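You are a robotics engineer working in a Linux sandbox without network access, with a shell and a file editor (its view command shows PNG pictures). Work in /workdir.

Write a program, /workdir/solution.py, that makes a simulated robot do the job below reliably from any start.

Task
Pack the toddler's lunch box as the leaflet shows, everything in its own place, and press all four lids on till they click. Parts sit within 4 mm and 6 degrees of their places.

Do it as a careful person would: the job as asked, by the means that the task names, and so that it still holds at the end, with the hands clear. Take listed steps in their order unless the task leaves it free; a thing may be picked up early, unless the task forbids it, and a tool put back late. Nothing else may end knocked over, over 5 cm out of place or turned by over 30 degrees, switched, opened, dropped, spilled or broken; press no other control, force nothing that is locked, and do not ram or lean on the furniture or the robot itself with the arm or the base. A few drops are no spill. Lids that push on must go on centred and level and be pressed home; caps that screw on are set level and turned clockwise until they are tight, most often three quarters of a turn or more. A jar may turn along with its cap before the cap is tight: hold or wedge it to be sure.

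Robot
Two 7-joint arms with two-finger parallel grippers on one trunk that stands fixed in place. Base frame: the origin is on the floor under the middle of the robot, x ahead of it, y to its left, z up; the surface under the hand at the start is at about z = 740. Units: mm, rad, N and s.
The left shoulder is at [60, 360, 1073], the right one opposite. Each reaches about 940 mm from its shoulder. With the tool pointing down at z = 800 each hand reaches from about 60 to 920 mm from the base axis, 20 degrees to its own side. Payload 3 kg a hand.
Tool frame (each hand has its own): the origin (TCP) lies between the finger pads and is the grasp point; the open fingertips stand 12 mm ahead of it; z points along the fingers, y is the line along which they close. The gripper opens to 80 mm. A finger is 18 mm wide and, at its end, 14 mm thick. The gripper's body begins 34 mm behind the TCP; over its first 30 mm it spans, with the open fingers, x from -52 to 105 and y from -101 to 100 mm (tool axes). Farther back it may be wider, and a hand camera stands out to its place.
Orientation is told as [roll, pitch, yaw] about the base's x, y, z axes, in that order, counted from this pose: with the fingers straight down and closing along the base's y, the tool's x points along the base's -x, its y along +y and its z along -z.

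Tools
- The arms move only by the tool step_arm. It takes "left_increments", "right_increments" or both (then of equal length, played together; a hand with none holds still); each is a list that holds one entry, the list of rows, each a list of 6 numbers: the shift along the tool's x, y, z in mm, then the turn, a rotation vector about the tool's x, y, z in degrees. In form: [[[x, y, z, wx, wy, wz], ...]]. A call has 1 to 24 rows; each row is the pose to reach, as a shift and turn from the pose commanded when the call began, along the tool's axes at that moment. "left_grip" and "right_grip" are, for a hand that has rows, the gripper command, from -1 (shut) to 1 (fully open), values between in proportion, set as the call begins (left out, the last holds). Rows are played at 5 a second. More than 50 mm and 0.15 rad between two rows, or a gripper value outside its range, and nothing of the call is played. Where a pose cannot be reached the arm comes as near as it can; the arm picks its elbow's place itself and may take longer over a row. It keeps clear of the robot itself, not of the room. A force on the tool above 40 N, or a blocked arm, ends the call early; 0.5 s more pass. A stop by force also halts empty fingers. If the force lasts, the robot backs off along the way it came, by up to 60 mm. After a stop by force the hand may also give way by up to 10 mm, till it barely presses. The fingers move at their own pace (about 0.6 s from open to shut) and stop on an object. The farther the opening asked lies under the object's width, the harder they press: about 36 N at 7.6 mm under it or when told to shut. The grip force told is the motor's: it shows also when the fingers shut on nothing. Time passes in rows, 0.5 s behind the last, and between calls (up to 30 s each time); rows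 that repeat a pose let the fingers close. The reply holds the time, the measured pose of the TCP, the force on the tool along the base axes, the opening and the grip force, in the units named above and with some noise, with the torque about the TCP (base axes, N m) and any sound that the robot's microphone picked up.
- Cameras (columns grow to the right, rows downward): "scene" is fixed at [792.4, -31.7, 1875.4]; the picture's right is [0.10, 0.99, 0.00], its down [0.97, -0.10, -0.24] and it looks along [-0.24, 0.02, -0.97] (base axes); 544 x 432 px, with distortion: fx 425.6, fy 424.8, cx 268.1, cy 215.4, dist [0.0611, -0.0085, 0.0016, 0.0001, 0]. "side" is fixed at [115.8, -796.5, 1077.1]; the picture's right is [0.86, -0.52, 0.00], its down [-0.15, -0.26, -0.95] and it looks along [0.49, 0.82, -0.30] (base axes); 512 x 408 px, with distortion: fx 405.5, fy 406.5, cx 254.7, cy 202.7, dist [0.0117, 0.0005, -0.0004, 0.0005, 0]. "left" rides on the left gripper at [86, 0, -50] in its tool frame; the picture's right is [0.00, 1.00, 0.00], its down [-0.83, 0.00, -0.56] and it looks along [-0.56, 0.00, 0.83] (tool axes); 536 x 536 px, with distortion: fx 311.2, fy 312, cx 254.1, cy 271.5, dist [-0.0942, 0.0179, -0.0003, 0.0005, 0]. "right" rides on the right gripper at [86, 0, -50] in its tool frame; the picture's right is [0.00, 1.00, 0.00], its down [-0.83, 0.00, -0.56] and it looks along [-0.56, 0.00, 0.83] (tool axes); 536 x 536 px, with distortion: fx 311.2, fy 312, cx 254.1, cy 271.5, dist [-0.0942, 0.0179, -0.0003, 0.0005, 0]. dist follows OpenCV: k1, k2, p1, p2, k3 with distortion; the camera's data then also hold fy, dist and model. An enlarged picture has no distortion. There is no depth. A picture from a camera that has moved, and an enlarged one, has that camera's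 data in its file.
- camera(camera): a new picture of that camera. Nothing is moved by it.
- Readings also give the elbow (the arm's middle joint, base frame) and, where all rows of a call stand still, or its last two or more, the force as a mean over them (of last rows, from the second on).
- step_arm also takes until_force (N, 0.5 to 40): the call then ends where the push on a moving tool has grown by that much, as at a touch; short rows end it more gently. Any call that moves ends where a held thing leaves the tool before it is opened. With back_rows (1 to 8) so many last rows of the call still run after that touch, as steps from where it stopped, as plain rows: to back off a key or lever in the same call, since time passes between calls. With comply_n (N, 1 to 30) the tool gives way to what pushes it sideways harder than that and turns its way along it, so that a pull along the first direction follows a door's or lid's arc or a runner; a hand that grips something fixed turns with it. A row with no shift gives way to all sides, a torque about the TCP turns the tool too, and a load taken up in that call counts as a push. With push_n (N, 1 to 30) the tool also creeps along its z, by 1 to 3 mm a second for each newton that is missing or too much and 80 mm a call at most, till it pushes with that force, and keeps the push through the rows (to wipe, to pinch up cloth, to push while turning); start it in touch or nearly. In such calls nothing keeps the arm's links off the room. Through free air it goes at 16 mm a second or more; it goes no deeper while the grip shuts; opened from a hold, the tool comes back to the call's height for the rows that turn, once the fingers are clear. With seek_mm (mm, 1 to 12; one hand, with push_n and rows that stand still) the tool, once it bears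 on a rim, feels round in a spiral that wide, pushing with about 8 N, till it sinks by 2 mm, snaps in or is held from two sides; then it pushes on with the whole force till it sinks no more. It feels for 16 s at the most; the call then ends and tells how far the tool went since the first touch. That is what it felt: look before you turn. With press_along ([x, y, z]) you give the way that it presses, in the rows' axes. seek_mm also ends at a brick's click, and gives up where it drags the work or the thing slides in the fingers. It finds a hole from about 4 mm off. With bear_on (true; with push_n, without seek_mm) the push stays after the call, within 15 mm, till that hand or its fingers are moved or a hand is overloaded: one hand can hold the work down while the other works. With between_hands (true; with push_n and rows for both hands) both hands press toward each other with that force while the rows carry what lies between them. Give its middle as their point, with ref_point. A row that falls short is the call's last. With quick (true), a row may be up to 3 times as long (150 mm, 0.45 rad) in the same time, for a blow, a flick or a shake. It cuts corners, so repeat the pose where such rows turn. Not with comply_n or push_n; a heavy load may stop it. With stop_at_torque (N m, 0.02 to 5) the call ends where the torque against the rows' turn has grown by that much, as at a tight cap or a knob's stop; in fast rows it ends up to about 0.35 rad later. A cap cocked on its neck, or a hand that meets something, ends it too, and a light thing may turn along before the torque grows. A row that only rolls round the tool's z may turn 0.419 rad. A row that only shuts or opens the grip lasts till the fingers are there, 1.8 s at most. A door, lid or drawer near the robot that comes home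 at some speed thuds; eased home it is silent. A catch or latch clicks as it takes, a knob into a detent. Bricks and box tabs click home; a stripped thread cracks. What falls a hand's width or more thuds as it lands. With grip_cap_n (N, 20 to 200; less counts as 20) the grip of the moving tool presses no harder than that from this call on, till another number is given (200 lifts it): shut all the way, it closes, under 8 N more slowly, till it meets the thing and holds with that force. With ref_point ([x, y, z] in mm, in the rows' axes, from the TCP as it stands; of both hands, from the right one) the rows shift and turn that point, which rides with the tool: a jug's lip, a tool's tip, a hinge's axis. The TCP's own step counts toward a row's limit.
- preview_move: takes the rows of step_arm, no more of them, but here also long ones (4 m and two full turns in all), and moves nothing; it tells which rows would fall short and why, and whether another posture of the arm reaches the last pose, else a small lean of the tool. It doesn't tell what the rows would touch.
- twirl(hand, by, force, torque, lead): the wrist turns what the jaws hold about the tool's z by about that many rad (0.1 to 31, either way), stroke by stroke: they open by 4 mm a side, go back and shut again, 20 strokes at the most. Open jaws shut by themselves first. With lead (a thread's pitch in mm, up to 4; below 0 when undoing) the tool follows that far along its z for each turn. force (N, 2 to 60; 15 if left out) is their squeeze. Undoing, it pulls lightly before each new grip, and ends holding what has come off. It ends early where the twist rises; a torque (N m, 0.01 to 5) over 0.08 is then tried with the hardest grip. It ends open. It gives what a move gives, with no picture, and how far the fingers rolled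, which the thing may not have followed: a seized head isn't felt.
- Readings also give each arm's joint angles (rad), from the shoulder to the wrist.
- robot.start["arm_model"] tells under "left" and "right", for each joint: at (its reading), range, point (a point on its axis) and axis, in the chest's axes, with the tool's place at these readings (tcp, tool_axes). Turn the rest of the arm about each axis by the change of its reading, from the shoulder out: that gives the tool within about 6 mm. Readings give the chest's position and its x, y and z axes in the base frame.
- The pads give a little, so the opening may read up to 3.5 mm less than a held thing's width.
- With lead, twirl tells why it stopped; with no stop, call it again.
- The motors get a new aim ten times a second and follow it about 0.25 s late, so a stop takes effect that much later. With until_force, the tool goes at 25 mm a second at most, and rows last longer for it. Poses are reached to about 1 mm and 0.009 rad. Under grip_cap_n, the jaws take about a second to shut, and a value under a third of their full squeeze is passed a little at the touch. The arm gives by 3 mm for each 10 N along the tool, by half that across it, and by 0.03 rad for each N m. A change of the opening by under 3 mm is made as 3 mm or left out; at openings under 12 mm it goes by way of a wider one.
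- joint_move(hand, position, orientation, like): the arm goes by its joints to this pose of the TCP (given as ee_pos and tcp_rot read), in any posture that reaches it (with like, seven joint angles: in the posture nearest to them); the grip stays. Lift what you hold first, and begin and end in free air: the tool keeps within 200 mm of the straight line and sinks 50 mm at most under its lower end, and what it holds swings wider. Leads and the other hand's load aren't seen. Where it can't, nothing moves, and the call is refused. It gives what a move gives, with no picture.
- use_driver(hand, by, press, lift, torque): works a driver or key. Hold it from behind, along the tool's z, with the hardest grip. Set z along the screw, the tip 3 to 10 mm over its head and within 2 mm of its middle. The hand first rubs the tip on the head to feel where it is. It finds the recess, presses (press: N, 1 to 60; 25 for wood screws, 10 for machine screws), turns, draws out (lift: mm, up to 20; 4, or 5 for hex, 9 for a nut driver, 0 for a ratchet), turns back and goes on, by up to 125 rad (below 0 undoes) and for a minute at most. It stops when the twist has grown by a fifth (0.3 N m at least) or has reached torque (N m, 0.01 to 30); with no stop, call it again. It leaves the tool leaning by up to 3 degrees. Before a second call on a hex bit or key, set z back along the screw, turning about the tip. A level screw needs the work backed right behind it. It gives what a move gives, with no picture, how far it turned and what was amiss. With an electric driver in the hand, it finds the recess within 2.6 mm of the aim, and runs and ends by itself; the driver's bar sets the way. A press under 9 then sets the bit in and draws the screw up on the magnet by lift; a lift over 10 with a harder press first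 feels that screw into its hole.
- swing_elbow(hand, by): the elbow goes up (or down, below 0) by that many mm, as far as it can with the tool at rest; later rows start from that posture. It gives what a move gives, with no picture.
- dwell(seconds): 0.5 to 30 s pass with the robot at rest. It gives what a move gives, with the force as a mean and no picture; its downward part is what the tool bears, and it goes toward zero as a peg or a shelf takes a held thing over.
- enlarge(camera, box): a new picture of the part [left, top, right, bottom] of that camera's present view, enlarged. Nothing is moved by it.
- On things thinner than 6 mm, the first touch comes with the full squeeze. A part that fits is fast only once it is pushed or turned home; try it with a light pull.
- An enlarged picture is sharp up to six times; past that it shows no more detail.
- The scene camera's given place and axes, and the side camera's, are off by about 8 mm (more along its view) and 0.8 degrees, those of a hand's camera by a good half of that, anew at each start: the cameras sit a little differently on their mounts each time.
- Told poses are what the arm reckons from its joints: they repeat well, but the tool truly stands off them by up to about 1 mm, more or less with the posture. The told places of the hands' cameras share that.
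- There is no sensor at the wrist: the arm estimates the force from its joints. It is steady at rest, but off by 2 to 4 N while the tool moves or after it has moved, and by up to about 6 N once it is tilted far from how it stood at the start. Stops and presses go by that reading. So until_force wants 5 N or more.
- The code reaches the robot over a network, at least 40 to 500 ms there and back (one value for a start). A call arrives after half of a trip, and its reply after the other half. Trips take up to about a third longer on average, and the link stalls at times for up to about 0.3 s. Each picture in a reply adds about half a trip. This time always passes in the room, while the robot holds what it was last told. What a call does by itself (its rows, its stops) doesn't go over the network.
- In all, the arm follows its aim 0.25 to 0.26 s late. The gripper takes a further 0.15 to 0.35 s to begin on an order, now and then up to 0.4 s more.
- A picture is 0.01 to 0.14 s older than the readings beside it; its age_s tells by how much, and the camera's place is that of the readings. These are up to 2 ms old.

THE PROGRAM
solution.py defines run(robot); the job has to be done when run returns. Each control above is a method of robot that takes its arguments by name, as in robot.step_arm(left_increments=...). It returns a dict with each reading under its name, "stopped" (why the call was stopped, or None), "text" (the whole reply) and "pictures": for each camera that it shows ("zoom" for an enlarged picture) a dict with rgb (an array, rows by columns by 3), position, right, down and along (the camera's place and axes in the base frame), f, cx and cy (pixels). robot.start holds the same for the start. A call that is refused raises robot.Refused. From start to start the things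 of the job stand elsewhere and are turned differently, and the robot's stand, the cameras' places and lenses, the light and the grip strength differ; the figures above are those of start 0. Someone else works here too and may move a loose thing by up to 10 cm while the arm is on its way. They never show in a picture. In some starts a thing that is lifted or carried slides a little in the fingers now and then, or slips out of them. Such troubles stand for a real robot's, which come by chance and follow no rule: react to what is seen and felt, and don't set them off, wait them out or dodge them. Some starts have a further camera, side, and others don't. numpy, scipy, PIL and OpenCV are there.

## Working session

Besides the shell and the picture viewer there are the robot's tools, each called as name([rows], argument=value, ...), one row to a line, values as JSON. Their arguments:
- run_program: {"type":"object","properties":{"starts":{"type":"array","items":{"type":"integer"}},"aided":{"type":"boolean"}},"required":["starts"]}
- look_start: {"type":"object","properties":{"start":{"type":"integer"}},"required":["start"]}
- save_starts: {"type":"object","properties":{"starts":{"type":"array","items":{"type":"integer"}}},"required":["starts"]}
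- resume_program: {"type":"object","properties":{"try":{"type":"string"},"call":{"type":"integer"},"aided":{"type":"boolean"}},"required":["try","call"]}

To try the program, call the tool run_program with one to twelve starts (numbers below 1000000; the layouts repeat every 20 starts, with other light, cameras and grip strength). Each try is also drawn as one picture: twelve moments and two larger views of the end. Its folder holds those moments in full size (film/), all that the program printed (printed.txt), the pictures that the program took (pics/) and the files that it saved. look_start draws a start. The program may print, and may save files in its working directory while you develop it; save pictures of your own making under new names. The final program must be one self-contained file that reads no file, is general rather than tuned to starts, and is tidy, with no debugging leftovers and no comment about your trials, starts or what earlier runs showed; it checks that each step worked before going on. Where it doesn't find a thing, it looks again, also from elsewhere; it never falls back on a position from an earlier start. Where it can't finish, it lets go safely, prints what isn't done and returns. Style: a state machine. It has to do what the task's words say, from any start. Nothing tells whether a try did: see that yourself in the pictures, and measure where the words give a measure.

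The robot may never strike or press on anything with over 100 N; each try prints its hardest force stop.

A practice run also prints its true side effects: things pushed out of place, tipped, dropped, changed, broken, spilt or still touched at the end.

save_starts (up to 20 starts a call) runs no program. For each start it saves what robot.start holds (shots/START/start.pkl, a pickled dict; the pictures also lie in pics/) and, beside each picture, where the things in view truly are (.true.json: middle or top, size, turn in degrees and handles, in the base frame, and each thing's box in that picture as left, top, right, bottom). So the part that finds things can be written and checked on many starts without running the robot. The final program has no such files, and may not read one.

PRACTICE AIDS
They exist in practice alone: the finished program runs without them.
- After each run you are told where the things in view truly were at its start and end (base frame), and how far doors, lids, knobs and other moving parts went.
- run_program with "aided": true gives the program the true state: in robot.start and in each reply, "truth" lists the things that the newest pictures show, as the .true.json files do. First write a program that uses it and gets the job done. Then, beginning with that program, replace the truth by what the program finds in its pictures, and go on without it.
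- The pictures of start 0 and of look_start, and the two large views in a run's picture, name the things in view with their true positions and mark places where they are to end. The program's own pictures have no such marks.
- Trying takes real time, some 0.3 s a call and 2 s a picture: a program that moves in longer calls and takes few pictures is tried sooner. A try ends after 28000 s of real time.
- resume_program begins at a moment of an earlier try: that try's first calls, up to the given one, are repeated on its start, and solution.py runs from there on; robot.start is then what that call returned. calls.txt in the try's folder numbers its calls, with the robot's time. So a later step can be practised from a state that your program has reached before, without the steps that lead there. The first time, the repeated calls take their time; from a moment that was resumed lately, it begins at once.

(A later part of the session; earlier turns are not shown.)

```bash
cd /workdir; cat src/c_vision.py
```

```text
# ----------------------------------------------------------------------------- seeing

# colour: middle of its hues, their half range, least and greatest saturation
COLOURS = {
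    "blue": (216, 14, 0.45, 2), "lime": (79, 15, 0.45, 2), "green": (110, 20, 0.4, 2),
    "yellow": (50, 13, 0.5, 2), "orange": (19, 11, 0.68, 2), "brown": (20, 11, 0.48, 2),
    "red": (2, 11, 0.5, 2), "jam": (358, 22, 0.42, 2), "pink": (338, 17, 0.25, 0.8),
    "purple": (255, 30, 0.35, 2), "ice": (187, 20, 0.17, 0.65), "wood": (38, 13, 0.26, 0.75),
    "tan": (25, 11, 0.42, 0.9),
    "bread": (50, 18, 0.1, 0.46), "white": (45, 400, -1, 0.3),
}
PALE = ("white", "bread")


def hand_blocks(opening):
    """The gripper's body, pads and fingers in the tool frame."""
    half = opening / 2
    blocks = [block((-32, 32), (-101, 101), (-64, -34))]
    for s in (-1, 1):
        blocks += [block((-9, 9), (s * half, s * (half + 14)), (-9, 12)),
                   block((-11, 11), (s * (half + 4), s * (half + 21)), (-16, -9)),
                   block((-11, 11), (s * (half + 8), s * (half + 27)), (-34, -16))]
    return blocks


def hidden(eye, points, frame, solids, swell=0.0):
    """Which points the bounding blocks of some solids hide from the eye."""
    start = apply(inverse(frame), eye)
    rays = apply(inverse(frame), points) - start + 1e-9
    near = (np.array([solid.min(0) for solid in solids])[:, None] - swell - start) / rays
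    far = (np.array([solid.max(0) for solid in solids])[:, None] + swell - start) / rays
    enter, leave = np.minimum(near, far).max(2), np.maximum(near, far).min(2)
    return np.any((enter < leave) & (leave > 0) & (enter < 1 - (1.5 + 2 * swell) / np.linalg.norm(rays, axis=1)), axis=0)


class View:
    """A hand camera's picture with the pose of the camera and of its tool."""

    def __init__(self, picture, tool_pose, opening, mount, balance):
        axes = np.array([picture["right"], picture["down"], picture["along"]]).T
        self.told = pose(picture["position"], turn(turn_vector(axes)))
        self.tool, self.hand = tool_pose, hand_blocks(opening)
        self.focal = np.array([picture["f"], picture.get("fy", picture["f"])])
        self.centre = np.array([picture["cx"], picture["cy"]])
        self.dist = np.array(picture.get("dist", np.zeros(5)), float)
        self.raw = picture["rgb"]
        self.limit = np.array(self.raw.shape[1::-1]) - 1
        self.remount(mount)
        self.rebalance(balance)

    def remount(self, mount):
        self.frame = self.told @ pose(mount[:3], turn(mount[3:]))
        self.eye = self.frame[:3, 3]

    def rebalance(self, balance):
        self.image = cv2.GaussianBlur((self.raw / balance).astype(np.float32), (0, 0), 0.8)
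        self.hsv = cv2.cvtColor(self.image / 255, cv2.COLOR_RGB2HSV)
        self.maps = {}

    def project(self, points):
        """Pixels and depths of points in the base frame."""
        local = (points - self.eye) @ self.frame[:3, :3]
        depth = np.maximum(local[:, 2], 1.0)
        x, y = np.clip(local[:, :2] / depth[:, None], -1.5, 1.5).T
        k1, k2, p1, p2, k3 = self.dist
        r = x * x + y * y
        gain = 1 + r * (k1 + r * (k2 + r * k3))
        bent = np.c_[x * gain + 2 * p1 * x * y + p2 * (r + 2 * x * x), y * gain + p1 * (r + 2 * y * y) + 2 * p2 * x * y]
        return bent * self.focal + self.centre, depth

    def sees(self, points, margin=4):
        """Which points lie in the picture and not behind the robot's own hand."""
        pixels, depth = self.project(points)
        inside = (depth > 20) & np.all((pixels > margin) & (pixels < self.limit - margin), axis=1)
        return inside & ~hidden(self.eye, points, self.tool, self.hand, 1.0)

    def field(self):
        """1 for the pixels that show the room, 0 for those of the hand and of the picture's border."""
        if "field" not in self.maps:
            rows, columns = np.mgrid[:self.limit[1] + 1:4, :self.limit[0] + 1:4]
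            flat = cv2.undistortPoints(((np.c_[columns.ravel(), rows.ravel()] - self.centre) / self.focal)[:, None],
                                       np.eye(3), self.dist)[:, 0]
            seen = self.sees(apply(self.frame, 500 * np.c_[flat, np.ones(len(flat))])).reshape(rows.shape)
            self.maps["field"] = cv2.resize(cv2.erode(seen.astype(np.float32), np.ones((3, 3))), self.raw.shape[1::-1])
        return self.maps["field"]

    def sample(self, image, pixels):
        return cv2.remap(image, pixels.astype(np.float32), None, cv2.INTER_LINEAR, borderMode=cv2.BORDER_REPLICATE)

    def likeness(self, colour):
        """For each pixel, from 0 to 1, how well it has this colour."""
        if colour not in self.maps:
            middle, spread, least, most = COLOURS[colour]
            hue, saturation, value = cv2.split(self.hsv)
            terms = [(spread - abs(wrap(hue - middle, 360))) / 6, (saturation - least) / 0.12,
                     (most - saturation) / 0.12, (value - 0.04) / 0.04]
            self.maps[colour] = np.clip(np.min(terms, axis=0) + 0.5, 0, 1).astype(np.float32)
        return self.maps[colour]

    def contrast(self, colour):
        """A map that falls where a thing of this colour ends; pale things end where it gets darker."""
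        if colour not in PALE:
            return self.likeness(colour)
        if (colour, "pale") not in self.maps:
            self.maps[colour, "pale"] = 0.8 * np.log(self.image[..., 1:] + 12).sum(2) + 0.8 * self.likeness(colour)
        return self.maps[colour, "pale"]


def along_polygon(corners, spacing):
    """Evenly spread points on a closed polygon, and its direction at each."""
    sides = np.roll(corners, -1, axis=0) - corners
    lengths = np.linalg.norm(sides, axis=1)
    ends = np.cumsum(lengths)
    marks = np.arange(spacing / 2, ends[-1], spacing)
    index = np.searchsorted(ends, marks)
    direction = unit(sides[index])
    return corners[index] + direction * (marks - ends[index] + lengths[index])[:, None], direction


def outline(kind, frame, view, screens=()):
    """The edges that a thing should show: per colour, its points, their pixels, outward normals and depths."""
    eye = apply(inverse(frame), view.eye)
    gaze = unit(kind.points.mean(0) - eye)
    across = unit(np.cross(gaze, [0.31, 0.95, 0.05]))
    axes = np.array([across, np.cross(gaze, across), gaze]).T

    def flat(points):
        local = (points - eye) @ axes
        return (100 * local[:, :2] / np.maximum(local[:, 2:], 1.0)).astype(np.float32)

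    loops = [(points[cv2.convexHull(flat(points), returnPoints=False)[::-1, 0]], colour) for points, colour in kind.hulls]
    bodies = len(loops)
    for points, colour in kind.faces:
        normal = unit(np.cross(points - points[0], np.roll(points, -1, axis=0) - points[0]).sum(0))
        seen = flat(points) * np.float32(view.focal[0] / 100)
        if normal @ (eye - points.mean(0)) > 0 and cv2.contourArea(seen) > 1.8 * cv2.arcLength(seen, True):
            loops.append((points, colour))
    result = []
    for number, (corners, colour) in enumerate(loops):
        points, direction = along_polygon(corners, np.clip(max(kind.size) / 30, 2.0, 4.0))
        placed = apply(frame, points)
        keep = view.sees(placed)
        for other in range(bodies if number < bodies else 0):
            if np.linalg.norm(kind.centres[other] - eye) < np.linalg.norm(kind.centres[number] - eye):
                border = flat(loops[other][0])
                sides = unit(np.roll(border, -1, axis=0) - border)
                offsets = flat(points)[:, None] - border
                keep &= (offsets[..., 1] * sides[:, 0] - offsets[..., 0] * sides[:, 1]).max(1) > 0.05
        for screen in screens:
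            keep &= ~hidden(view.eye, placed, screen.frame, screen.kind.solids, 0.5)
        if keep.any():
            pixels, depth = view.project(placed[keep])
            tangent = unit(view.project(apply(frame, points[keep] + 0.2 * direction[keep]))[0] - pixels)
            result.append((colour, points[keep], pixels, np.c_[-tangent[:, 1], tangent[:, 0]], depth))
    return result


def match(kind, frame, view, reach, screens=()):
    """Finds, within reach (mm) of each outline point, the edge in the picture.

    Returns rows of: the point (3), its edge's pixel (2), the normal (2), mm per pixel, the edge's
    clearness from 0 to 1, and its offset in pixels.
    """
    found = [np.zeros((0, 10))]
    for colour, points, pixels, normals, depth in outline(kind, frame, view, screens):
        scale = depth / view.focal[0]
        span = np.clip(reach / scale, 2.0, 40.0)
        steps = np.arange(-int(span.max()) - 4, int(span.max()) + 5.0)
        line = pixels[:, None] + normals[:, None] * steps[:, None]
        aside = 1.3 * normals[:, None, ::-1] * (1, -1)
        colours = sum(view.sample(view.image, line + k * aside) for k in (-1, 0, 1)) / 3
        inside = view.sample(view.contrast(colour), line)
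        change = (colours[:, 2:] - colours[:, :-2]) / 2
        if colour not in PALE:
            change -= 0.85 * change.mean(2, keepdims=True)
        slope = np.linalg.norm(change, axis=2)
        slope, before, after = slope[:, 2:-2], slope[:, 1:-3], slope[:, 3:-1]
        light = (colours[:, 1:-5] + colours[:, 5:-1]).max(2) / 2 + 25
        fall = np.clip((inside[:, :-6] + inside[:, 1:-5] - inside[:, 5:-1] - inside[:, 6:]) / 2, 0, 1)
        clear = np.minimum(slope / light / 0.035, 1) * (0.2 + 0.8 * np.minimum(2 * fall, 1))
        offset = steps[3:-3] + np.clip((before - after) / (2 * (before + after - 2 * slope) - 1e-6), -0.5, 0.5)
        peak = (slope >= before) & (slope > after) & (abs(offset) <= span[:, None])
        merit = peak * clear * (slope / light) ** 0.3 * np.exp(-(offset / span[:, None]) ** 2)
        best = np.arange(len(points)), merit.argmax(1)
        found.append(np.c_[points, pixels + normals * offset[best][:, None], normals, scale,
                           clear[best] * peak[best], offset[best]])
    return np.vstack(found)


def misses(edges, frame, view):
    """How far, in pixels, a thing's outline lies from the edges found."""
    return ((view.project(apply(frame, edges[:, :3]))[0] - edges[:, 3:5]) * edges[:, 5:7]).sum(1)


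def adjust(residuals, nudges, weights, tolerance, prior):
    """Robust Gauss-Newton: the small change of parameters that makes residuals and prior least."""
    change = np.zeros(len(nudges))
    base, base_prior = residuals(change), prior(change)
    trials = np.diag(nudges)
    slopes = np.array([residuals(trial) - base for trial in trials]).T
    prior_slopes = np.array([prior(trial) - base_prior for trial in trials]).T
    for _ in range(6):
        weight = weights / (1 + ((base + slopes @ change) / tolerance) ** 2) ** 2
        normal = slopes.T @ (slopes * weight[:, None]) + prior_slopes.T @ prior_slopes + 1e-7 * np.eye(len(change))
        change = -np.linalg.solve(normal, slopes.T @ (weight * base) + prior_slopes.T @ base_prior)
    return change * nudges


def moved(frame, change, about):
    """A frame shifted by change[:3] and turned by change[3:] about a point of its own."""
    pivot, rotation = apply(frame, about), turn(change[3:])
    return pose(pivot + change[:3] - rotation @ pivot, rotation) @ frame


@dataclass(eq=False)
class Thing:
    kind: Kind
    frame: np.ndarray
    score: float = 0.0      # the share of its outline that the pictures bear out
    seen: int = 0           # how many outline points were in view
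    perched: bool = False   # whether it rests in the box or on another part

    @property
    def middle(self):
        return apply(self.frame, self.kind.middle)

    @property
    def footprint(self):
        return cv2.convexHull(apply(self.frame, self.kind.points)[:, :2].astype(np.float32))

    @property
    def trust(self):
        """The score, less where little of the outline was in view."""
        return self.score * self.seen / (self.seen + 60)


def fit(kind, frame, views, prior, reaches=(8, 6, 4, 3, 2, 1.5), screens=()):
    """Moves a thing from this frame until its outline lies on the edges in the views.

    prior(frame) gives further residuals that say where the thing can be.
    """
    for reach in reaches:
        sets = [(match(kind, frame, view, reach, screens), view) for view in views]
        edges = np.vstack([found for found, _ in sets])
        if len(edges) < 8:
            return Thing(kind, frame)
        change = adjust(
            lambda c: np.concatenate([misses(found, moved(frame, c, kind.middle), view) for found, view in sets]),
            np.array([0.05] * 3 + [0.001] * 3), 0.3 * edges[:, 8], np.maximum(0.6 * reach / edges[:, 7], 1.2),
            lambda c: prior(moved(frame, c, kind.middle)))
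        frame = moved(frame, change, kind.middle)
    edges = np.vstack([match(kind, frame, view, 2.0, screens) for view in views])
    near = abs(edges[:, 9]) < np.maximum(1.0 / edges[:, 7], 1.2)
    return Thing(kind, frame, float((near * edges[:, 8]).sum() / max(len(edges), 30)), len(edges))


def resting(kind, start, height=0.3, lean=0.001):
    """Prior for a thing that keeps the height and the lean of its start, within these slacks."""
    level_of = apply(start, kind.middle)[2]
    return lambda frame: np.r_[(apply(frame, kind.middle)[2] - level_of) / height, (frame[2, :3] - start[2, :3]) / lean]


def close_to(start, about, slacks, axes=np.eye(3)):
    """Prior for a thing near its start; slacks are for the shifts of a point and the turns, along these axes."""
    def prior(frame):
        shift = apply(frame, about) - apply(start, about)
        return np.r_[shift @ axes, turn_vector(frame[:3, :3] @ start[:3, :3].T) @ axes] / slacks
    return prior


def facing(box_frame, views):
    """The box's frame the right way round: its outline is the same both ways, but not its partitions."""
    def evidence(frame):
        total = 0.0
        for view, partition in product(views, PARTITIONS[:2]):
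            low, high = partition.min(0), partition.max(0)
            across = np.eye(3)[np.argmin(high - low)]
            middle, along = (low + high) / 2 + UP * high[2] / 2, (high - low) * (1 - across - UP)
            line = middle + np.linspace(-0.4, 0.4, 25)[:, None] * along
            points = apply(frame, line[:, None] + np.arange(-4, 5)[:, None] * across)
            if view.sees(points[:, 4]).all():
                light = view.sample(view.image, view.project(points.reshape(-1, 3))[0].reshape(25, 9, 2)).sum(2)
                total += abs(np.median(np.diff(np.log(light + 15)), axis=0)).sum()
        return total

    return max((box_frame, box_frame @ level(0, 0, 0, np.pi)), key=evidence)


def calibrate(views, box_frame):
    """The error of a hand camera's told pose, and the box's frame, from views of the box."""
    mount = np.zeros(6)
    spread = np.array([5, 5, 5, 0.01, 0.01, 0.01])

    def placed(change):
        for view in views:
            view.remount(mount + change[:6])
        return moved(box_frame, np.r_[change[6:8], 0, 0, 0, change[8]], np.zeros(3))

    def residuals(change):
        frame = placed(change)
        return np.concatenate([misses(found, frame, view) for found, view in sets])

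    for reach in (14, 10, 6, 4, 3, 2, 2):
        sets = [(match(BOX, box_frame, view, reach), view) for view in views]
        edges = np.vstack([found for found, _ in sets])
        change = adjust(residuals, np.array([0.05] * 3 + [2e-4] * 3 + [0.05, 0.05, 5e-4]), 0.3 * edges[:, 8],
                        np.maximum(0.6 * reach / edges[:, 7], 1.0), lambda c: (mount + c[:6]) / spread)
        box_frame = placed(change)
        mount = mount + change[:6]
    return mount, box_frame


def table_colour(views):
    """The colour cast of a camera: the tint of the grey table top in its pictures."""
    tints = []
    for view in views:
        pixels = view.raw[:int(0.6 * view.limit[1]):4, ::4].reshape(-1, 3).astype(float)
        top = pixels.max(1)
        grey = (np.ptp(pixels, axis=1) < 0.35 * top) & (top > 60) & (top < 190)
        tints.append(pixels[grey] / pixels[grey].mean(1, keepdims=True))
    return np.median(np.vstack(tints), axis=0)
```

```bash
cd /workdir; cat src/d_search.py; cat dbg.py
```

```text
# ----------------------------------------------------------------------------- finding

GRID = 3.0
CREDIBLE = 0.38
WORK_AREA = np.array([[240.0, -720.0], [1060.0, 720.0]])


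def covers(footprint, point, margin=0.0):
    return cv2.pointPolygonTest(footprint, tuple(map(float, point[:2])), True) > -margin


def plan_view(colour, height, views, area):
    """How strongly the views show a colour at each place of a level plane."""
    x, y = np.mgrid[area[0, 0]:area[1, 0]:GRID, area[0, 1]:area[1, 1]:GRID]
    points = np.c_[x.ravel(), y.ravel(), np.full(x.size, height)]
    total, weights = np.zeros(x.shape), np.full(x.shape, 0.03)
    for view in views:
        pixels = view.project(points)[0].reshape(*x.shape, 2)
        steepness = ((view.eye[2] - height) / np.linalg.norm(points - view.eye, axis=1)).reshape(x.shape)
        weight = view.sample(view.field(), pixels) * steepness ** 4
        table = np.median(view.contrast(colour)[view.field() > 0][::16])
        total += weight * np.maximum(view.sample(view.contrast(colour), pixels) - table, -0.1)
        weights += weight
    return (total / weights).astype(np.float32)


def stencil(kind, frame):
    """A filter that answers to a thing's footprint standing out from its surround."""
    half = int(np.linalg.norm(kind.size[:2]) / 2 / GRID) + 9
    inside = np.zeros((2 * half + 1,) * 2, np.uint8)
    for points, colour in kind.hulls:
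        if colour == kind.colour:
            corners = (apply(frame, points)[:, 1::-1] / GRID + half) * 16
            cv2.fillConvexPoly(inside, cv2.convexHull(corners.astype(np.int32)), 1, shift=4)
    smear = int((0.55 * kind.size[2] - kind.size[1]) / 2 / GRID)
    if smear > 0:
        inside = cv2.dilate(inside, disc(smear))
    away = cv2.distanceTransform(1 - inside, cv2.DIST_L2, 3)
    core = (inside > 0) & (cv2.distanceTransform(inside, cv2.DIST_L2, 3) < 7)
    surround = (away > 1) & (away < 6)
    return (core / core.sum() - surround / surround.sum()).astype(np.float32)


def guesses(kind, rest, views, area, number, taken, floor=TABLE):
    """The likeliest frames on a floor, away from the taken footprints, for a thing that lies in this way."""
    coloured = apply(rest, np.vstack([points for points, colour in kind.hulls if colour == kind.colour]))
    rest = shifted(rest, (coloured.min(0) + coloured.max(0)) * (-0.5, -0.5, 0))
    image = plan_view(kind.colour, floor + min(coloured[:, 2].max(), 22) + 2, views, area)
    order = kind.symmetry if tilt_of(rest) < 0.1 else 1
    step = np.clip(14 / max(kind.size[:2]), 4 * DEG, 30 * DEG)
    yaws = np.arange(0, 2 * np.pi / order, step) if order else [0.0]
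    answers = np.array([cv2.filter2D(image, -1, stencil(kind, level(0, 0, 0, yaw) @ rest)) for yaw in yaws])
    best = answers.max(0)
    peaks = np.argwhere((best == cv2.dilate(best, np.ones((9, 9)))) & (best > 0.1))
    peaks = [peak for peak in peaks if not any(covers(footprint, area[0] + GRID * peak) for footprint in taken)]
    frames = []
    for i, j in sorted(peaks, key=lambda peak: -best[tuple(peak)])[:number]:
        yaw = yaws[answers[:, i, j].argmax()]
        turns = [0] if order != 1 else [0, np.pi] if kind.symmetry else np.arange(8) * np.pi / 4
        frames += [level(*(area[0] + GRID * np.array([i, j])), floor, yaw + extra) @ rest for extra in turns]
    return frames


def best_views(kind, frame, views, number=4):
    """The views that show most of a thing, and from nearest."""
    points = apply(frame, kind.points[::max(len(kind.points) // 24, 1)])
    merits = [view.sees(points).mean() ** 2 / np.linalg.norm(view.eye - frame[:3, 3]) for view in views]
    return [views[k] for k in np.argsort(merits)[::-1][:number] if merits[k] > 0.1 * max(merits)]


def footings(kind, frame, supports):
    """The ways in which a thing at this place may rest: on the table, on a support, or against its edge.

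    Yields each as a starting frame, its prior and the handicap of its score.
    """
    middle = apply(frame, kind.middle)
    base = shifted(frame, UP * (TABLE - apply(frame, kind.points)[:, 2].min()))
    on_table = True
    for support in supports:
        local, half = apply(inverse(support.frame), middle)[:2], support.kind.size[:2] / 2
        outward = local - np.clip(local, -half + 6, half - 6)
        beyond, height = (abs(local) - half).max(), support.kind.size[2]
        on_table &= beyond > -6
        if beyond < 6:
            start = shifted(base, UP * height)
            yield start, resting(kind, start), 0.0
        if -6 < beyond < max(kind.size[:2]) / 2 + 8 and kind.size[0] < 150:
            down = unit(support.frame[:3, :2] @ outward)
            slope = np.arctan2(height, max(kind.size[:2]) * 0.75)
            start = moved(base, np.r_[0, 0, height * 0.7, slope * np.cross(UP, down)], kind.middle)
            yield start, resting(kind, start, 2.0, 0.1), 0.03
    if on_table:
        yield base, resting(kind, base), 0.0


def settle(kind, frame, views, supports, screens=(), reaches=(10, 6, 4, 2.5, 1.5)):
    """The best fit of a thing near this frame."""
    views = best_views(kind, frame, views)
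    fits = [Thing(kind, frame)]
    for start, prior, handicap in footings(kind, frame, supports) if views else ():
        fits.append(fit(kind, start, views, prior, reaches, screens))
        fits[-1].score -= handicap
    return max(fits, key=lambda thing: thing.score)


def search(kind, views, known=(), area=WORK_AREA):
    """All that looks like this kind of thing in the views, apart from the known things; the best first."""
    supports = [thing for thing in known if thing.kind in SUPPORTS]
    screens = [thing for thing in known if thing.kind in (BOX, RACK)]
    taken = [thing.footprint for thing in known if thing.kind not in SUPPORTS]
    number = kind.count + (9 if kind.colour in PALE else 3)
    reaches = (25, 15, 10, 6, 4, 2.5, 1.5) if kind.size[0] > 150 else (10, 6, 4, 2.5, 1.5)
    frames = [frame for rest in kind.rests for frame in guesses(kind, rest, views, area, number, taken)]
    if kind in DIVIDERS:
        frames += [rack.frame @ level(0, y, 0) for rack in supports if rack.kind is RACK for y in SLOTS]
    found = [settle(kind, frame, views, supports, screens, reaches) for frame in frames]
    return sorted(found, key=lambda thing: -thing.trust)


def tumbled(kind, views, known, area):
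    """The best fit of a dropped thing that may have landed at any height and lean, in views from several sides."""
    alike = [thing for thing in known if thing.kind.colour == kind.colour or {thing.kind.colour, kind.colour} <= set(PALE)]
    screens = [thing for thing in known if thing.kind in (BOX, RACK, *DIVIDERS)]
    fits = [Thing(kind, np.eye(4))]
    for floor, rest in product(TABLE + np.array([4, 24, 44]), kind.landings):
        taken = [thing.footprint for thing in alike if thing.middle[2] > floor - 10]
        for frame in guesses(kind, rest, views, area, 3, taken, floor):
            found = fit(kind, frame, views, resting(kind, frame, 15, 0.4), (14, 10, 7, 5, 3, 2, 1.5), screens)
            if (apply(found.frame, kind.points)[:, 2].min() > TABLE - 3
                    and all(np.linalg.norm(found.middle - thing.middle) > 10 for thing in alike)):
                found.perched = True
                fits.append(found)
    return max(fits, key=lambda thing: thing.trust)


def overlap(first, second):
    """Whether two fitted things claim the same room."""
    return (first.kind in SUPPORTS) == (second.kind in SUPPORTS) and (
        covers(first.footprint, second.middle, 6) or covers(second.footprint, first.middle, 6))


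def discover(wanted, views, known, area=WORK_AREA):
    """Looks for as many things of each kind as wanted says, apart from the known ones."""
    found = []
    for group in ((BOX, LEAFLET, COVER, BOARD, RACK), PARTS):
        fits = [thing for kind in group if wanted.get(kind) for thing in search(kind, views, known + found, area)]
        for thing in sorted(fits, key=lambda thing: -thing.trust):
            if (thing.trust > CREDIBLE and sum(other.kind is thing.kind for other in found) < wanted[thing.kind]
                    and not any(overlap(thing, other) for other in known + found)):
                found.append(thing)
    return found


# ---- development hooks (not part of the final program)
import time as _t, pickle as _pk, traceback as _tb
np.set_printoptions(precision=1, suppress=True, linewidth=200)
_S = dict(n=0, views=[], fits=[], truth=[], depth=0, P=None)
_NM = {'long divider':'long divider','short divider':'short divider','purple pot':'purple snack pot','green pot':'green snack pot','orange pot':'orange snack pot',
 'sandwich':'sandwich square','rice cake':'rice cake','muffin':'mini muffin','ice pack':'ice pack','spoon':'chunky spoon','fork':'chunky fork','pot lid':'snack pot lid','lunch box':'lunch box'}
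import builtins as _b
_F = open('dbg.txt', 'w', buffering=1)
def print(*a): _b.print(*a, file=_F)
class _R:
    def __init__(s, r): s._r = r; s.start = r.start; s.Refused = r.Refused
    def __getattr__(s, k):
        f = getattr(s._r, k)
        def g(**a):
            _S['n'] += 1
            try: r = f(**a)
            except Exception as e: print('   !!', k, e); raise
            if 'truth' in r and k in ('camera', 'enlarge'): _S['truth'] = r['truth']
            if k == 'joint_move': print('     #%d unwind' % _S['n'])
            if k == 'step_arm':
                h = 'left' if 'left_increments' in a else 'right'
                ex = [l[:150] for l in r['text'].split('\n') if not l.startswith(('left_', 'right_', 'chest', 'clock', 'stop', 'truth')) and 'joints allow' not in l and l.strip()]
                if r['stopped'] or ex or 'push_n' in a:
                    print('     #%d %s %s F%s w%.1f/%.1f %s %s' % (_S['n'], h[0], np.array(r[h+'_ee_pos']), np.array(r[h+'_ft_force']), r[h+'_grip_width'], r[h+'_grip_force'], (r['stopped'] or '')[11:75], ex or ''))
            return r
        return g
def _err(kind, frame):
    c = [t for t in _S['truth'] if t['name'] == _NM.get(kind.name)]
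    if not c: return ''
    m = apply(frame, kind.middle); t = min(c, key=lambda t: np.linalg.norm(m - t['centre']))
    y = wrap(yaw_of(frame) - t['yaw']*DEG, np.pi/(2 if kind in (SANDWICH, BOX) else 1))/DEG if kind.symmetry else 0
    if kind is POT_LID and np.linalg.norm(m - t['centre']) > 30: return ''
    return 'err%s y%.1f t%.0f/%d' % (m - t['centre'], y, tilt_of(frame)/DEG, t['tilt'])
_look = Bench.look
def _lk(s, arm):
    v = _look(s, arm); v.n = _S['n']
    _S['views'].append(dict(n=v.n, arm=arm.name, tool=v.tool, opening=arm.opening, mount=arm.mount, balance=arm.balance, truth=_S['truth'], state=_S.get('state'), kind=_S['P'].kind.name if _S['P'].todo else None,
        in_hand=_S['P'].in_hand, things=[(t.kind.name, t.frame.copy(), t in s.packed) for t in s.things]))
    return v
Bench.look = _lk
import sys as _sys
def _wrapfit(name):
    f0 = globals()[name]
    def f(kind, frame, views, *a, **k):
        who = _sys._getframe(1).f_code.co_name
        r = f0(kind, frame, views, *a, **k)
        if who == '<genexpr>' or who == '<listcomp>': who = _sys._getframe(2).f_code.co_name
        if who not in ('settle', 'search', 'review', 'tumbled') or who == 'review' and r.score < .25 and r.seen > 50:
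            _S['fits'].append((who, kind.name, frame, r.frame, r.score, [v.n for v in views]))
            print('    %s %s v%s s%.2f n%d d%s a%.1f %s' % (who, kind.name, views[-1].n, r.score, r.seen, r.middle - apply(frame, kind.middle), angle_between(r.frame, frame)/DEG, _err(kind, r.frame)))
        return r
    globals()[name] = f
_wrapfit('fit'); _wrapfit('settle')
def _wrapstate(name):
    f0 = getattr(Packer, name)
    def f(s):
        _S['state'] = name
        if name in ('find', 'recover'): print('%s %s #%d t%.0f cpu%.0f' % (name.upper(), s.kind.name if s.todo else '', _S['n'], s.bench.readings.get('clock', 0), _t.process_time()), 'j3 %.1f %.1f' % tuple(a.wound for a in s.bench.arms))
        if name in ('find',): _dump(s)
        r = f0(s); p = s.plan
        if name == 'survey': print(' mounts', [a.mount*[1,1,1,57,57,57] for a in s.bench.arms], 'missing', {k.name: n for k, n in s.bench.missing().items() if n})
        if name == 'choose': print('  plan %s c%.0f at%s pick t%.0f c%.0f o%.0f l%.1f g(%.0f,p%.0f) place z%.0f fall%.0f %s' % (p.arm.name, p.cost, p.thing.middle, tilt_of(p.pick.tool@DOWN)/DEG, p.pick.cost, p.pick.opening, p.pick.fall, p.grasp[0,3], tilt_of(p.grasp@DOWN)/DEG, p.place.tool[2,3], p.place.fall, '' if p.spot is None else 'VIA %s' % p.spot[:3,3]))
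        if name == 'seek_dropped': print('  SEEK', [(t.middle, 's%.2f'%t.score, t.perched, _err(t.kind, t.frame)) for t in s.bench.things if t.kind is s.kind], r.__name__)
        if name == 'nudge': print('  NUDGE', r.__name__)
        if name == 'grasp': print('    grasp #%d w%.1f/%.1f' % (_S['n'], p.arm.opening, p.arm.read('grip_force')))
        if name == 'lower': print('    lower #%d d%s w%.1f/%.1f' % (_S['n'], p.arm.pose[:3,3]-p.place.tool[:3,3], p.arm.opening, p.arm.read('grip_force')))
        if name == 'check':
            l = inverse(s.bench.box.frame) @ p.thing.frame; st = s.todo[0]
            o = '    CHECK off%s' % (l[:3,3]-st.place[:3,3])
            B = [t for t in _S['truth'] if t['name'] == 'lunch box']; c = [t for t in _S['truth'] if t['name'] == _NM.get(p.thing.kind.name)]
            if B and c:
                y = yaw_of(s.bench.box.frame); g = level(*B[0]['centre'][:2], TABLE, y + wrap(B[0]['yaw']*DEG - y, np.pi/2)) @ st.place
                o += ' TRUE-' + _err(p.thing.kind, g)
            print(o)
        return r
    f.__name__ = name
    setattr(Packer, name, f)
for _n in [n for n, v in vars(Packer).items() if callable(v) and n[0] != '_' and n != 'run' and v.__code__.co_argcount == 1 and n not in ('placed', 'touch_top')]: _wrapstate(_n)
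def _dump(s):
    b = s.bench
    _S.setdefault('snaps', {})[_S['n']] = dict(todo=len(s.todo), box=b.box.frame.copy(), loose=[(t.kind.name, t.frame.copy()) for t in b.loose], packed=[(t.kind.name, t.frame.copy()) for t in b.packed], arms=[(a.mount, a.balance) for a in b.arms])
def run(robot):
    P = _S['P'] = Packer(_R(robot))
    try:
        if 'RESUME' in globals():
            N = {k.name: k for k in KINDS}; d, n = RESUME; z = _pk.loads(bytes.fromhex(d)); b = P.bench; _S['n'] = n
            P.todo = P.todo[-z['todo']:]; b.box = Thing(BOX, z['box']); b.loose = [Thing(N[k], f) for k, f in z['loose']]; b.packed = [Thing(N[k], f) for k, f in z['packed']]
            for a, (m, bl) in zip(b.arms, z['arms']): a.mount, a.balance = m, bl
            P.find_box = P.find
        P.run()
    except Exception: print(_tb.format_exc())
    print('END #%d t%.0f cpu%.0f' % (_S['n'], P.bench.readings.get('clock', 0), _t.process_time()))
    _pk.dump(dict(left=len(P.todo), views=_S['views'], fits=_S['fits'], snaps=_S.get('snaps')), open('log.pkl', 'wb'))
```

```bash
cd /workdir; cat src/e_plan.py
```

```text
# ----------------------------------------------------------------------------- planning

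def surface(solids, spacing):
    """Points spread over the faces of blocks."""
    points = []
    for solid in solids:
        low, high = solid.min(0), solid.max(0)
        axes = [np.linspace(a, b, int(np.ceil((b - a) / spacing)) + 1) for a, b in zip(low, high)]
        grid = np.stack(np.meshgrid(*axes), -1).reshape(-1, 3)
        points.append(grid[np.any((grid == low) | (grid == high), axis=1)])
    return np.vstack(points)


CAMERA = pose((86, 0, -50), turn((0, -34 * DEG, 0)))
BODY = np.vstack([surface([block((-29, 29), (-100, 100), (-56, -35)), block((-51, -30), (-45, 45), (-80, -58))], 11.0),
                  apply(CAMERA, surface([block((-12, 12), (-12, 12), (-18, 0))], 9.0))])
WRIST = surface([block((-33, 33), (-100, 100), (-105, -60)), block((-60, 60), (-60, 60), (-260, -110))], 30.0)


@lru_cache
def finger_points(opening):
    return surface(hand_blocks(opening)[1:], 4.8)


class Terrain:
    """The height of all that stands on the table, widened by three margins."""

    TIGHT, EASY, WIDE = 2, 5, 8

    def __init__(self, things, least=0.0):
        self.origin = WORK_AREA[0]
        heights = np.zeros(np.diff(WORK_AREA, axis=0)[0].astype(int), np.float32)
        solids = [apply(thing.frame, solid) for thing in things for solid in thing.kind.solids]
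        for solid in sorted(solids, key=lambda solid: solid[:, 2].max()):
            corners = ((solid[:, 1::-1] - self.origin[::-1]) * 16).astype(np.int32)
            cv2.fillConvexPoly(heights, cv2.convexHull(corners), float(solid[:, 2].max() - TABLE), shift=4)
        heights = np.maximum(heights, least)
        self.heights = {margin: cv2.dilate(heights, disc(margin)) for margin in (0, self.TIGHT, self.EASY, self.WIDE)}

    def under(self, points, margin):
        heights = self.heights[margin]
        cells = np.clip(np.rint(points[:, :2] - self.origin).astype(int), 0, np.array(heights.shape) - 1)
        return TABLE + heights[cells[:, 0], cells[:, 1]]

    def room(self, frame, points, margin):
        """How far points of a frame could sink before they touch."""
        placed = apply(frame, points)
        return (placed[:, 2] - self.under(placed, margin)).min()

    def hand_room(self, frame, opening, margin=TIGHT):
        return min(self.room(frame, finger_points(round(opening)), margin), self.room(frame, BODY, self.WIDE) - 1.5,
                   self.room(frame, WRIST, self.WIDE) - 10)


@dataclass
class Hold:
    """How the jaws take a kind of thing: they close along its y."""
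    height: float               # of the TCP over its foot
    width: float
    squeeze: float              # the opening asked
    offsets: tuple = (0,)       # along its length
    rolls: tuple = (0,)         # leans and
    skews: tuple = (0,)         # turns of the hand, in degrees, that it follows when the jaws shut
    soft: bool = False

    @property
    def release(self):
        return max(self.width + 6, 14)


ROLLS = (0, -3, 3, -6, 6, -9, 9, -12, 12, -16, 16, -20, 20)
HOLDS = {
    LONG_DIVIDER: Hold(32, 4, 0, (0, -15, 15, -55, 55), ROLLS),
    SHORT_DIVIDER: Hold(32, 4, 0, (-19, 19, 0), ROLLS),
    ORANGE_POT: Hold(37, 50, 42), GREEN_POT: Hold(37, 50, 42), PURPLE_POT: Hold(37, 50, 42),
    POT_LID: Hold(16.5, 57, 49), SANDWICH: Hold(24, 50, 47.4, (0, -8, 8), ROLLS[:5], soft=True),
    RICE_CAKE: Hold(17, 50, 45.3, soft=True), MUFFIN: Hold(31, 50, 45, skews=(0, -8, 8, -16, 16), soft=True),
    FORK: Hold(18, 16, 10, (-16, -2, -34), ROLLS), SPOON: Hold(18, 16, 10, (-16, -2, -34), ROLLS),
    ICE_PACK: Hold(46, 20, 13, (0, -18, 18, -34, 34, -47, 47), ROLLS), COVER: Hold(36, 14, 0, (0, -15, 15), ROLLS[:5]),
}


@dataclass
class Option:
    """One way to take a thing or to put it down."""
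    cost: float
    tool: np.ndarray
    opening: float = 0.0        # of the jaws on their way down
    fall: float = 0.0           # how far the tool stays above where it would be with more room


@dataclass
class Plan:
    cost: float
    arm: Arm
    thing: Thing
    grasp: np.ndarray           # the tool in the thing's frame
    pick: Option
    place: Option
    spot: np.ndarray = None     # where the thing is put down on its way, if it is

    def adapt_pick(self, terrain):
        """Brings the pick up to date; returns whether it is still much the same."""
        old, self.pick = self.pick, best_pick(self.arm, self.thing, self.grasp, terrain, self.pick.tool)
        return (self.pick.cost < old.cost + 20 and gap(self.pick.tool, old.tool) < 12
                and angle_between(self.pick.tool, old.tool) < 20 * DEG)

    def set_aside(self, grasp, things, arms):
        """Changes the plan to putting the held thing down, where it came from or at a free spot."""
        kind, terrain = self.thing.kind, Terrain(things)
        spots = [] if kind in DIVIDERS else free_spots(self.thing, things, terrain, arms)
        if not self.thing.perched and tilt_of(self.thing.frame) < 3 * DEG:
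            spots.insert(0, self.thing.frame)
        for spot in spots:
            place = best_place(self.arm, kind, equals(kind, spot), grasp, terrain, self.arm.pose)
            if place.cost < np.inf and place.fall < 4 and (self.spot is None or gap(spot, self.spot) > 50):
                self.grasp, self.place, self.spot = grasp, place, spot
                return


def spins(kind):
    count = kind.symmetry or 24
    return [level(0, 0, 0, 2 * np.pi * k / count) for k in range(count)]


def grasps(kind):
    """The tool frames in which a thing can be held, with what each costs."""
    hold = HOLDS[kind]
    for rank, offset in enumerate(hold.offsets):
        for flip in (0, np.pi) if kind.symmetry == 1 else (0,):
            for pitch in range(-88, 89, 8) if kind.symmetry == 0 and len(kind.landings) > 1 else range(-48, 49, 8):
                pads = level(offset, 0, hold.height - 6, flip) @ pose(rotation=turn((0, pitch * DEG, 0)))
                lift = 6 + min(abs(pitch), 40) / 25
                yield pads @ pose((0, 0, lift)) @ DOWN, 0.1 * abs(offset - hold.offsets[0]) + 0.1 * abs(pitch)


def aligned(thing):
    """A thing's frame; a round one is turned so that its y is level."""
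    if thing.kind.symmetry:
        return thing.frame
    return thing.frame @ level(0, 0, 0, np.arctan2(thing.frame[2, 1], thing.frame[2, 0]) if tilt_of(thing.frame) > 0.03
                               else -yaw_of(thing.frame))


def strain(arm, frame, like=None):
    """What an arm's posture costs, more if it is unlike a given one; infinite where it does not reach."""
    if not arm.reaches(frame) or tilt_of(frame @ DOWN) > 50 * DEG:
        return np.inf
    if like is not None:
        return strain(arm, frame) + 0.4 * angle_between(frame, like) / DEG
    twist, reserve = abs(arm.twist(frame)) / DEG, arm.reserve(frame)
    return (0.3 * tilt_of(frame @ DOWN) / DEG + 0.02 * twist + 0.2 * max(twist - 125, 0) + 0.3 * max(12 - reserve, 0)
            + 0.6 * max(8 - arm.wrist_bend(frame) / DEG, 0) + 0.02 * max(-arm.side * frame[1, 3] - 100, 0))


def best_pick(arm, thing, grasp, terrain, like=None):
    """The best tool pose from which the shutting jaws bring a thing into this grasp."""
    hold, frame, options = HOLDS[thing.kind], aligned(thing), []
    for spin in spins(thing.kind):
        exact = frame @ spin @ grasp
        if abs(exact[2, 1]) < 0.45 and exact[2, 2] < -0.5 and arm.reserve(exact) > -70:
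            for roll, skew in product(hold.rolls, hold.skews):
                pads = exact @ pose(rotation=turn((roll * DEG, 0, skew * DEG)))
                cost = abs(roll) + 0.15 * roll ** 2 + 1.5 * abs(skew) + 30 * abs(exact[2, 1])
                options.append(Option(strain(arm, pads, like) + cost, pads))
    spare = np.clip(thing.kind.size[2] + 6 - hold.height, 1.5, 5)
    best = Option(np.inf, frame)
    for option in sorted(options, key=lambda option: option.cost):
        for extra, margin, penalty in ((19, Terrain.EASY, 0), (14, Terrain.TIGHT, 6), (9, Terrain.TIGHT, 16)):
            if option.cost + penalty < best.cost:
                opening = max(hold.width + extra, 14)
                lift = max(1.5 - terrain.hand_room(option.tool, opening, margin), 0)
                if lift < spare and option.cost + penalty + 3 * lift < best.cost:
                    best = Option(option.cost + penalty + 3 * lift, shifted(option.tool, UP * lift), opening, lift)
    return best


def set_down(arm, kind, pads, terrain, like):
    """The lowest that the tool can come towards this pose with room to let go."""
    if not arm.reaches(pads) and not arm.reaches(shifted(pads, UP * 30)):
        return Option(np.inf, pads)
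    hold = HOLDS[kind]
    fall = max(1 - min(terrain.hand_room(pads, opening) for opening in (max(hold.width - 8 * hold.soft, 0), hold.release)), 0)
    pads = shifted(pads, UP * fall)
    return Option(strain(arm, pads, like) + fall, pads, hold.release, fall)


def best_place(arm, kind, goals, grasp, terrain, like=None):
    """goals are the frames at which the thing may be put, each with its cost."""
    options = []
    for goal, cost in goals:
        options.append(set_down(arm, kind, goal @ grasp, terrain, like))
        options[-1].cost += cost
    return min(options, key=lambda option: option.cost)


def equals(kind, goal):
    return [(goal @ spin, 0.0) for spin in spins(kind)]


def nearest_equal(kind, goal, frame):
    """Of the frames that put a thing at its goal, the one that is turned most like this frame."""
    if not kind.symmetry:
        return level(*goal[:3, 3], yaw_of(frame))
    return min((goal @ spin for spin in spins(kind)), key=lambda equal: angle_between(equal, frame))


def best_drag(arm, thing, goal, terrain):
    """Two tool poses between which the fingertips on a thing's top take it to its goal, and the jaws' opening."""
    kind, options = thing.kind, []
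    long = kind.size[0] > 100
    opening, along = (20, -18 if kind.symmetry == 1 else 0) if long else (0, 0)
    start = level(*thing.frame[:2, 3], goal[2, 3], yaw_of(thing.frame))
    for yaw in (90, 270) if long else range(0, 360, 15):
        tips = level(along, 0, kind.size[2] + FINGERTIP, yaw * DEG) @ DOWN
        ends = start @ tips, goal @ tips
        if min(terrain.hand_room(end, opening, 0) for end in ends) > 2:
            cramped = min(terrain.hand_room(end, opening) for end in ends) < 2
            options.append((strain(arm, ends[0], arm.pose) + strain(arm, ends[1]) + 100 * cramped, (*ends, opening)))
    cost, drag = min(options, key=lambda option: option[0], default=(np.inf, None))
    return drag if cost < np.inf else None


def free_spots(thing, others, terrain, arms):
    """Free, level places for a thing among the others, the handiest first."""
    heights = terrain.heights[0][::2, ::2]
    edges = cv2.morphologyEx(heights, cv2.MORPH_GRADIENT, np.ones((3, 3))) > 1
    room = 2 * cv2.distanceTransform(1 - edges.astype(np.uint8), cv2.DIST_L2, 5)
    middles = [other.middle[:2] for other in others + [thing] if other.kind is not LEAFLET]
    among = cv2.convexHull(np.array(middles, np.float32))
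    box = next(other.footprint for other in others if other.kind is BOX)
    needed = np.linalg.norm(thing.kind.size[:2]) / 2 + 8
    rated = []
    for i, j in 10 * np.argwhere(((heights < BOARD.size[2] + 1) & (room > needed))[::10, ::10]):
        place = WORK_AREA[0] + 2 * np.array([i, j])
        if covers(among, place) and not covers(box, place):
            far = max(np.linalg.norm(place - arm.shoulder[:2]) for arm in arms)
            cost = (max(needed + 45 - room[i, j], 0) + 0.25 * max(far - 760, 0)
                    + 0.03 * np.linalg.norm(place - thing.middle[:2]))
            rated.append((cost, np.r_[place, TABLE + heights[i, j]]))
    chosen = []
    for _, place in sorted(rated, key=lambda entry: entry[0]):
        if len(chosen) < 5 and all(np.linalg.norm(place - other) > 70 for other in chosen):
            chosen.append(place)
    return [level(*place, yaw) for place in chosen for yaw in np.arange(8 if thing.kind.symmetry else 1) * np.pi / 4]


class Planner:
    """Finds the arm and the grasp with which a thing gets to its goal, if need be with a stop on the way."""

    DETOUR = 30.0   # the cost of a stop

    def __init__(self, arms, things, thing, goal):
        self.arms, self.thing, self.kind, self.goals = arms, thing, thing.kind, equals(thing.kind, goal)
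        self.others = [other for other in things if other is not thing]
        self.without, terrain = Terrain(self.others), Terrain(things)
        holds = [(arm, grasp, cost + arm.handicap) for arm in arms for grasp, cost in grasps(self.kind)]
        picks = [(arm, grasp, cost, best_pick(arm, thing, grasp, terrain)) for arm, grasp, cost in holds]
        self.picks = sorted((entry for entry in picks if entry[3].cost < np.inf), key=lambda e: e[2] + e[3].cost)[:24]
        straight = [(arm, grasp, cost + best_place(arm, self.kind, self.goals, grasp, self.without).cost)
                    for arm, grasp, cost in holds if tilt_of(grasp @ DOWN) < 10 * DEG]
        self.straight = sorted(straight, key=lambda entry: entry[2])[:8]

    def towards(self, goals, spot=None):
        places = [best_place(arm, self.kind, goals, grasp, self.without) for arm, grasp, _, _ in self.picks]
        return [Plan(cost + pick.cost + place.cost, arm, self.thing, grasp, pick, place, spot)
                for (arm, grasp, cost, pick), place in zip(self.picks, places) if place.cost < np.inf]

    def stops(self, spot):
        """The frames in which the thing may be put down at a spot, each with its cost."""
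        leans = [(0, 0.0)]
        if tilt_of(self.thing.frame) > 45 * DEG:
            leans += [(lean * DEG, 1.2 * abs(lean)) for lean in (-24, -12, 12, 24)]
            leans += [(side * tilt_of(self.thing.frame), 70.0) for side in (-1, 1)]
        turns = [np.eye(4)] if self.kind.symmetry else spins(self.kind)
        return [(spot @ spin @ (lying(self.kind.points, (0, lean, 0)) if lean else np.eye(4)), cost)
                for lean, cost in leans for spin in turns]

    def onward(self, spot):
        """What it would cost to go on from a spot with a straight hand."""
        thing = Thing(self.kind, spot)
        return min([150] + [cost + best_pick(arm, thing, grasp, self.without).cost for arm, grasp, cost in self.straight])

    def best(self):
        plans = [plan for plan in self.towards(self.goals) if plan.place.fall < 62]
        for plan in plans:
            plan.cost += tilt_of(plan.grasp @ DOWN) / DEG
        if self.kind not in DIVIDERS and all(plan.cost > self.straight[0][2] + self.DETOUR for plan in plans):
            for spot in free_spots(self.thing, self.others, self.without, self.arms):
                ways = [plan for plan in self.towards(self.stops(spot), spot) if plan.place.fall < 4]
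                if ways:
                    plans.append(min(ways, key=lambda plan: plan.cost))
                    plans[-1].cost += self.DETOUR + self.onward(spot)
        return min(plans, key=lambda plan: plan.cost, default=None)


@lru_cache
def skin(kind):
    return surface(kind.solids, 7.0) if kind.size[0] > 60 else kind.points


def clear_height(frame, opening, load, terrain):
    """The height of the tool at which it and the points of its load pass well over everything."""
    room = terrain.hand_room(frame, opening, Terrain.WIDE)
    if load is not None:
        room = min(room, terrain.room(frame, load, Terrain.WIDE))
    return frame[2, 3] - room + 10


def route(arm, goal, opening, load, terrain):
    """The corners of a low, free way from the hand's pose to the goal, or to just above what is there."""
    def drawn_in(frame, distance):
        return shifted(frame, distance * unit((arm.shoulder - frame[:3, 3]) * (1, 1, 0)))

    def frames_along(corners):
        return [frame for start, end in zip(corners, corners[1:]) for frame in arm.line(start, end, 14.0)]

    best_cost, best = np.inf, None
    for first, last in sorted(product((0, 70, 150), repeat=2), key=sum):
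        if 0.3 * (first + last) + goal[2, 3] < best_cost:
            corners = [arm.pose, drawn_in(arm.pose, first), drawn_in(goal, last), goal]
            height = max(clear_height(frame, opening, load, terrain) for frame in frames_along(corners))
            corners = [raised_to(frame, max(frame[2, 3], height)) for frame in corners]
            cost = (max(height, goal[2, 3]) + 0.3 * (first + last)
                    + 100 * sum(not arm.reaches(frame) for frame in frames_along(corners)))
            if cost < best_cost:
                best_cost, best = cost, corners
    return best + [best[-1], raised_to(goal, max(goal[2, 3], clear_height(goal, opening, load, terrain)))]
```

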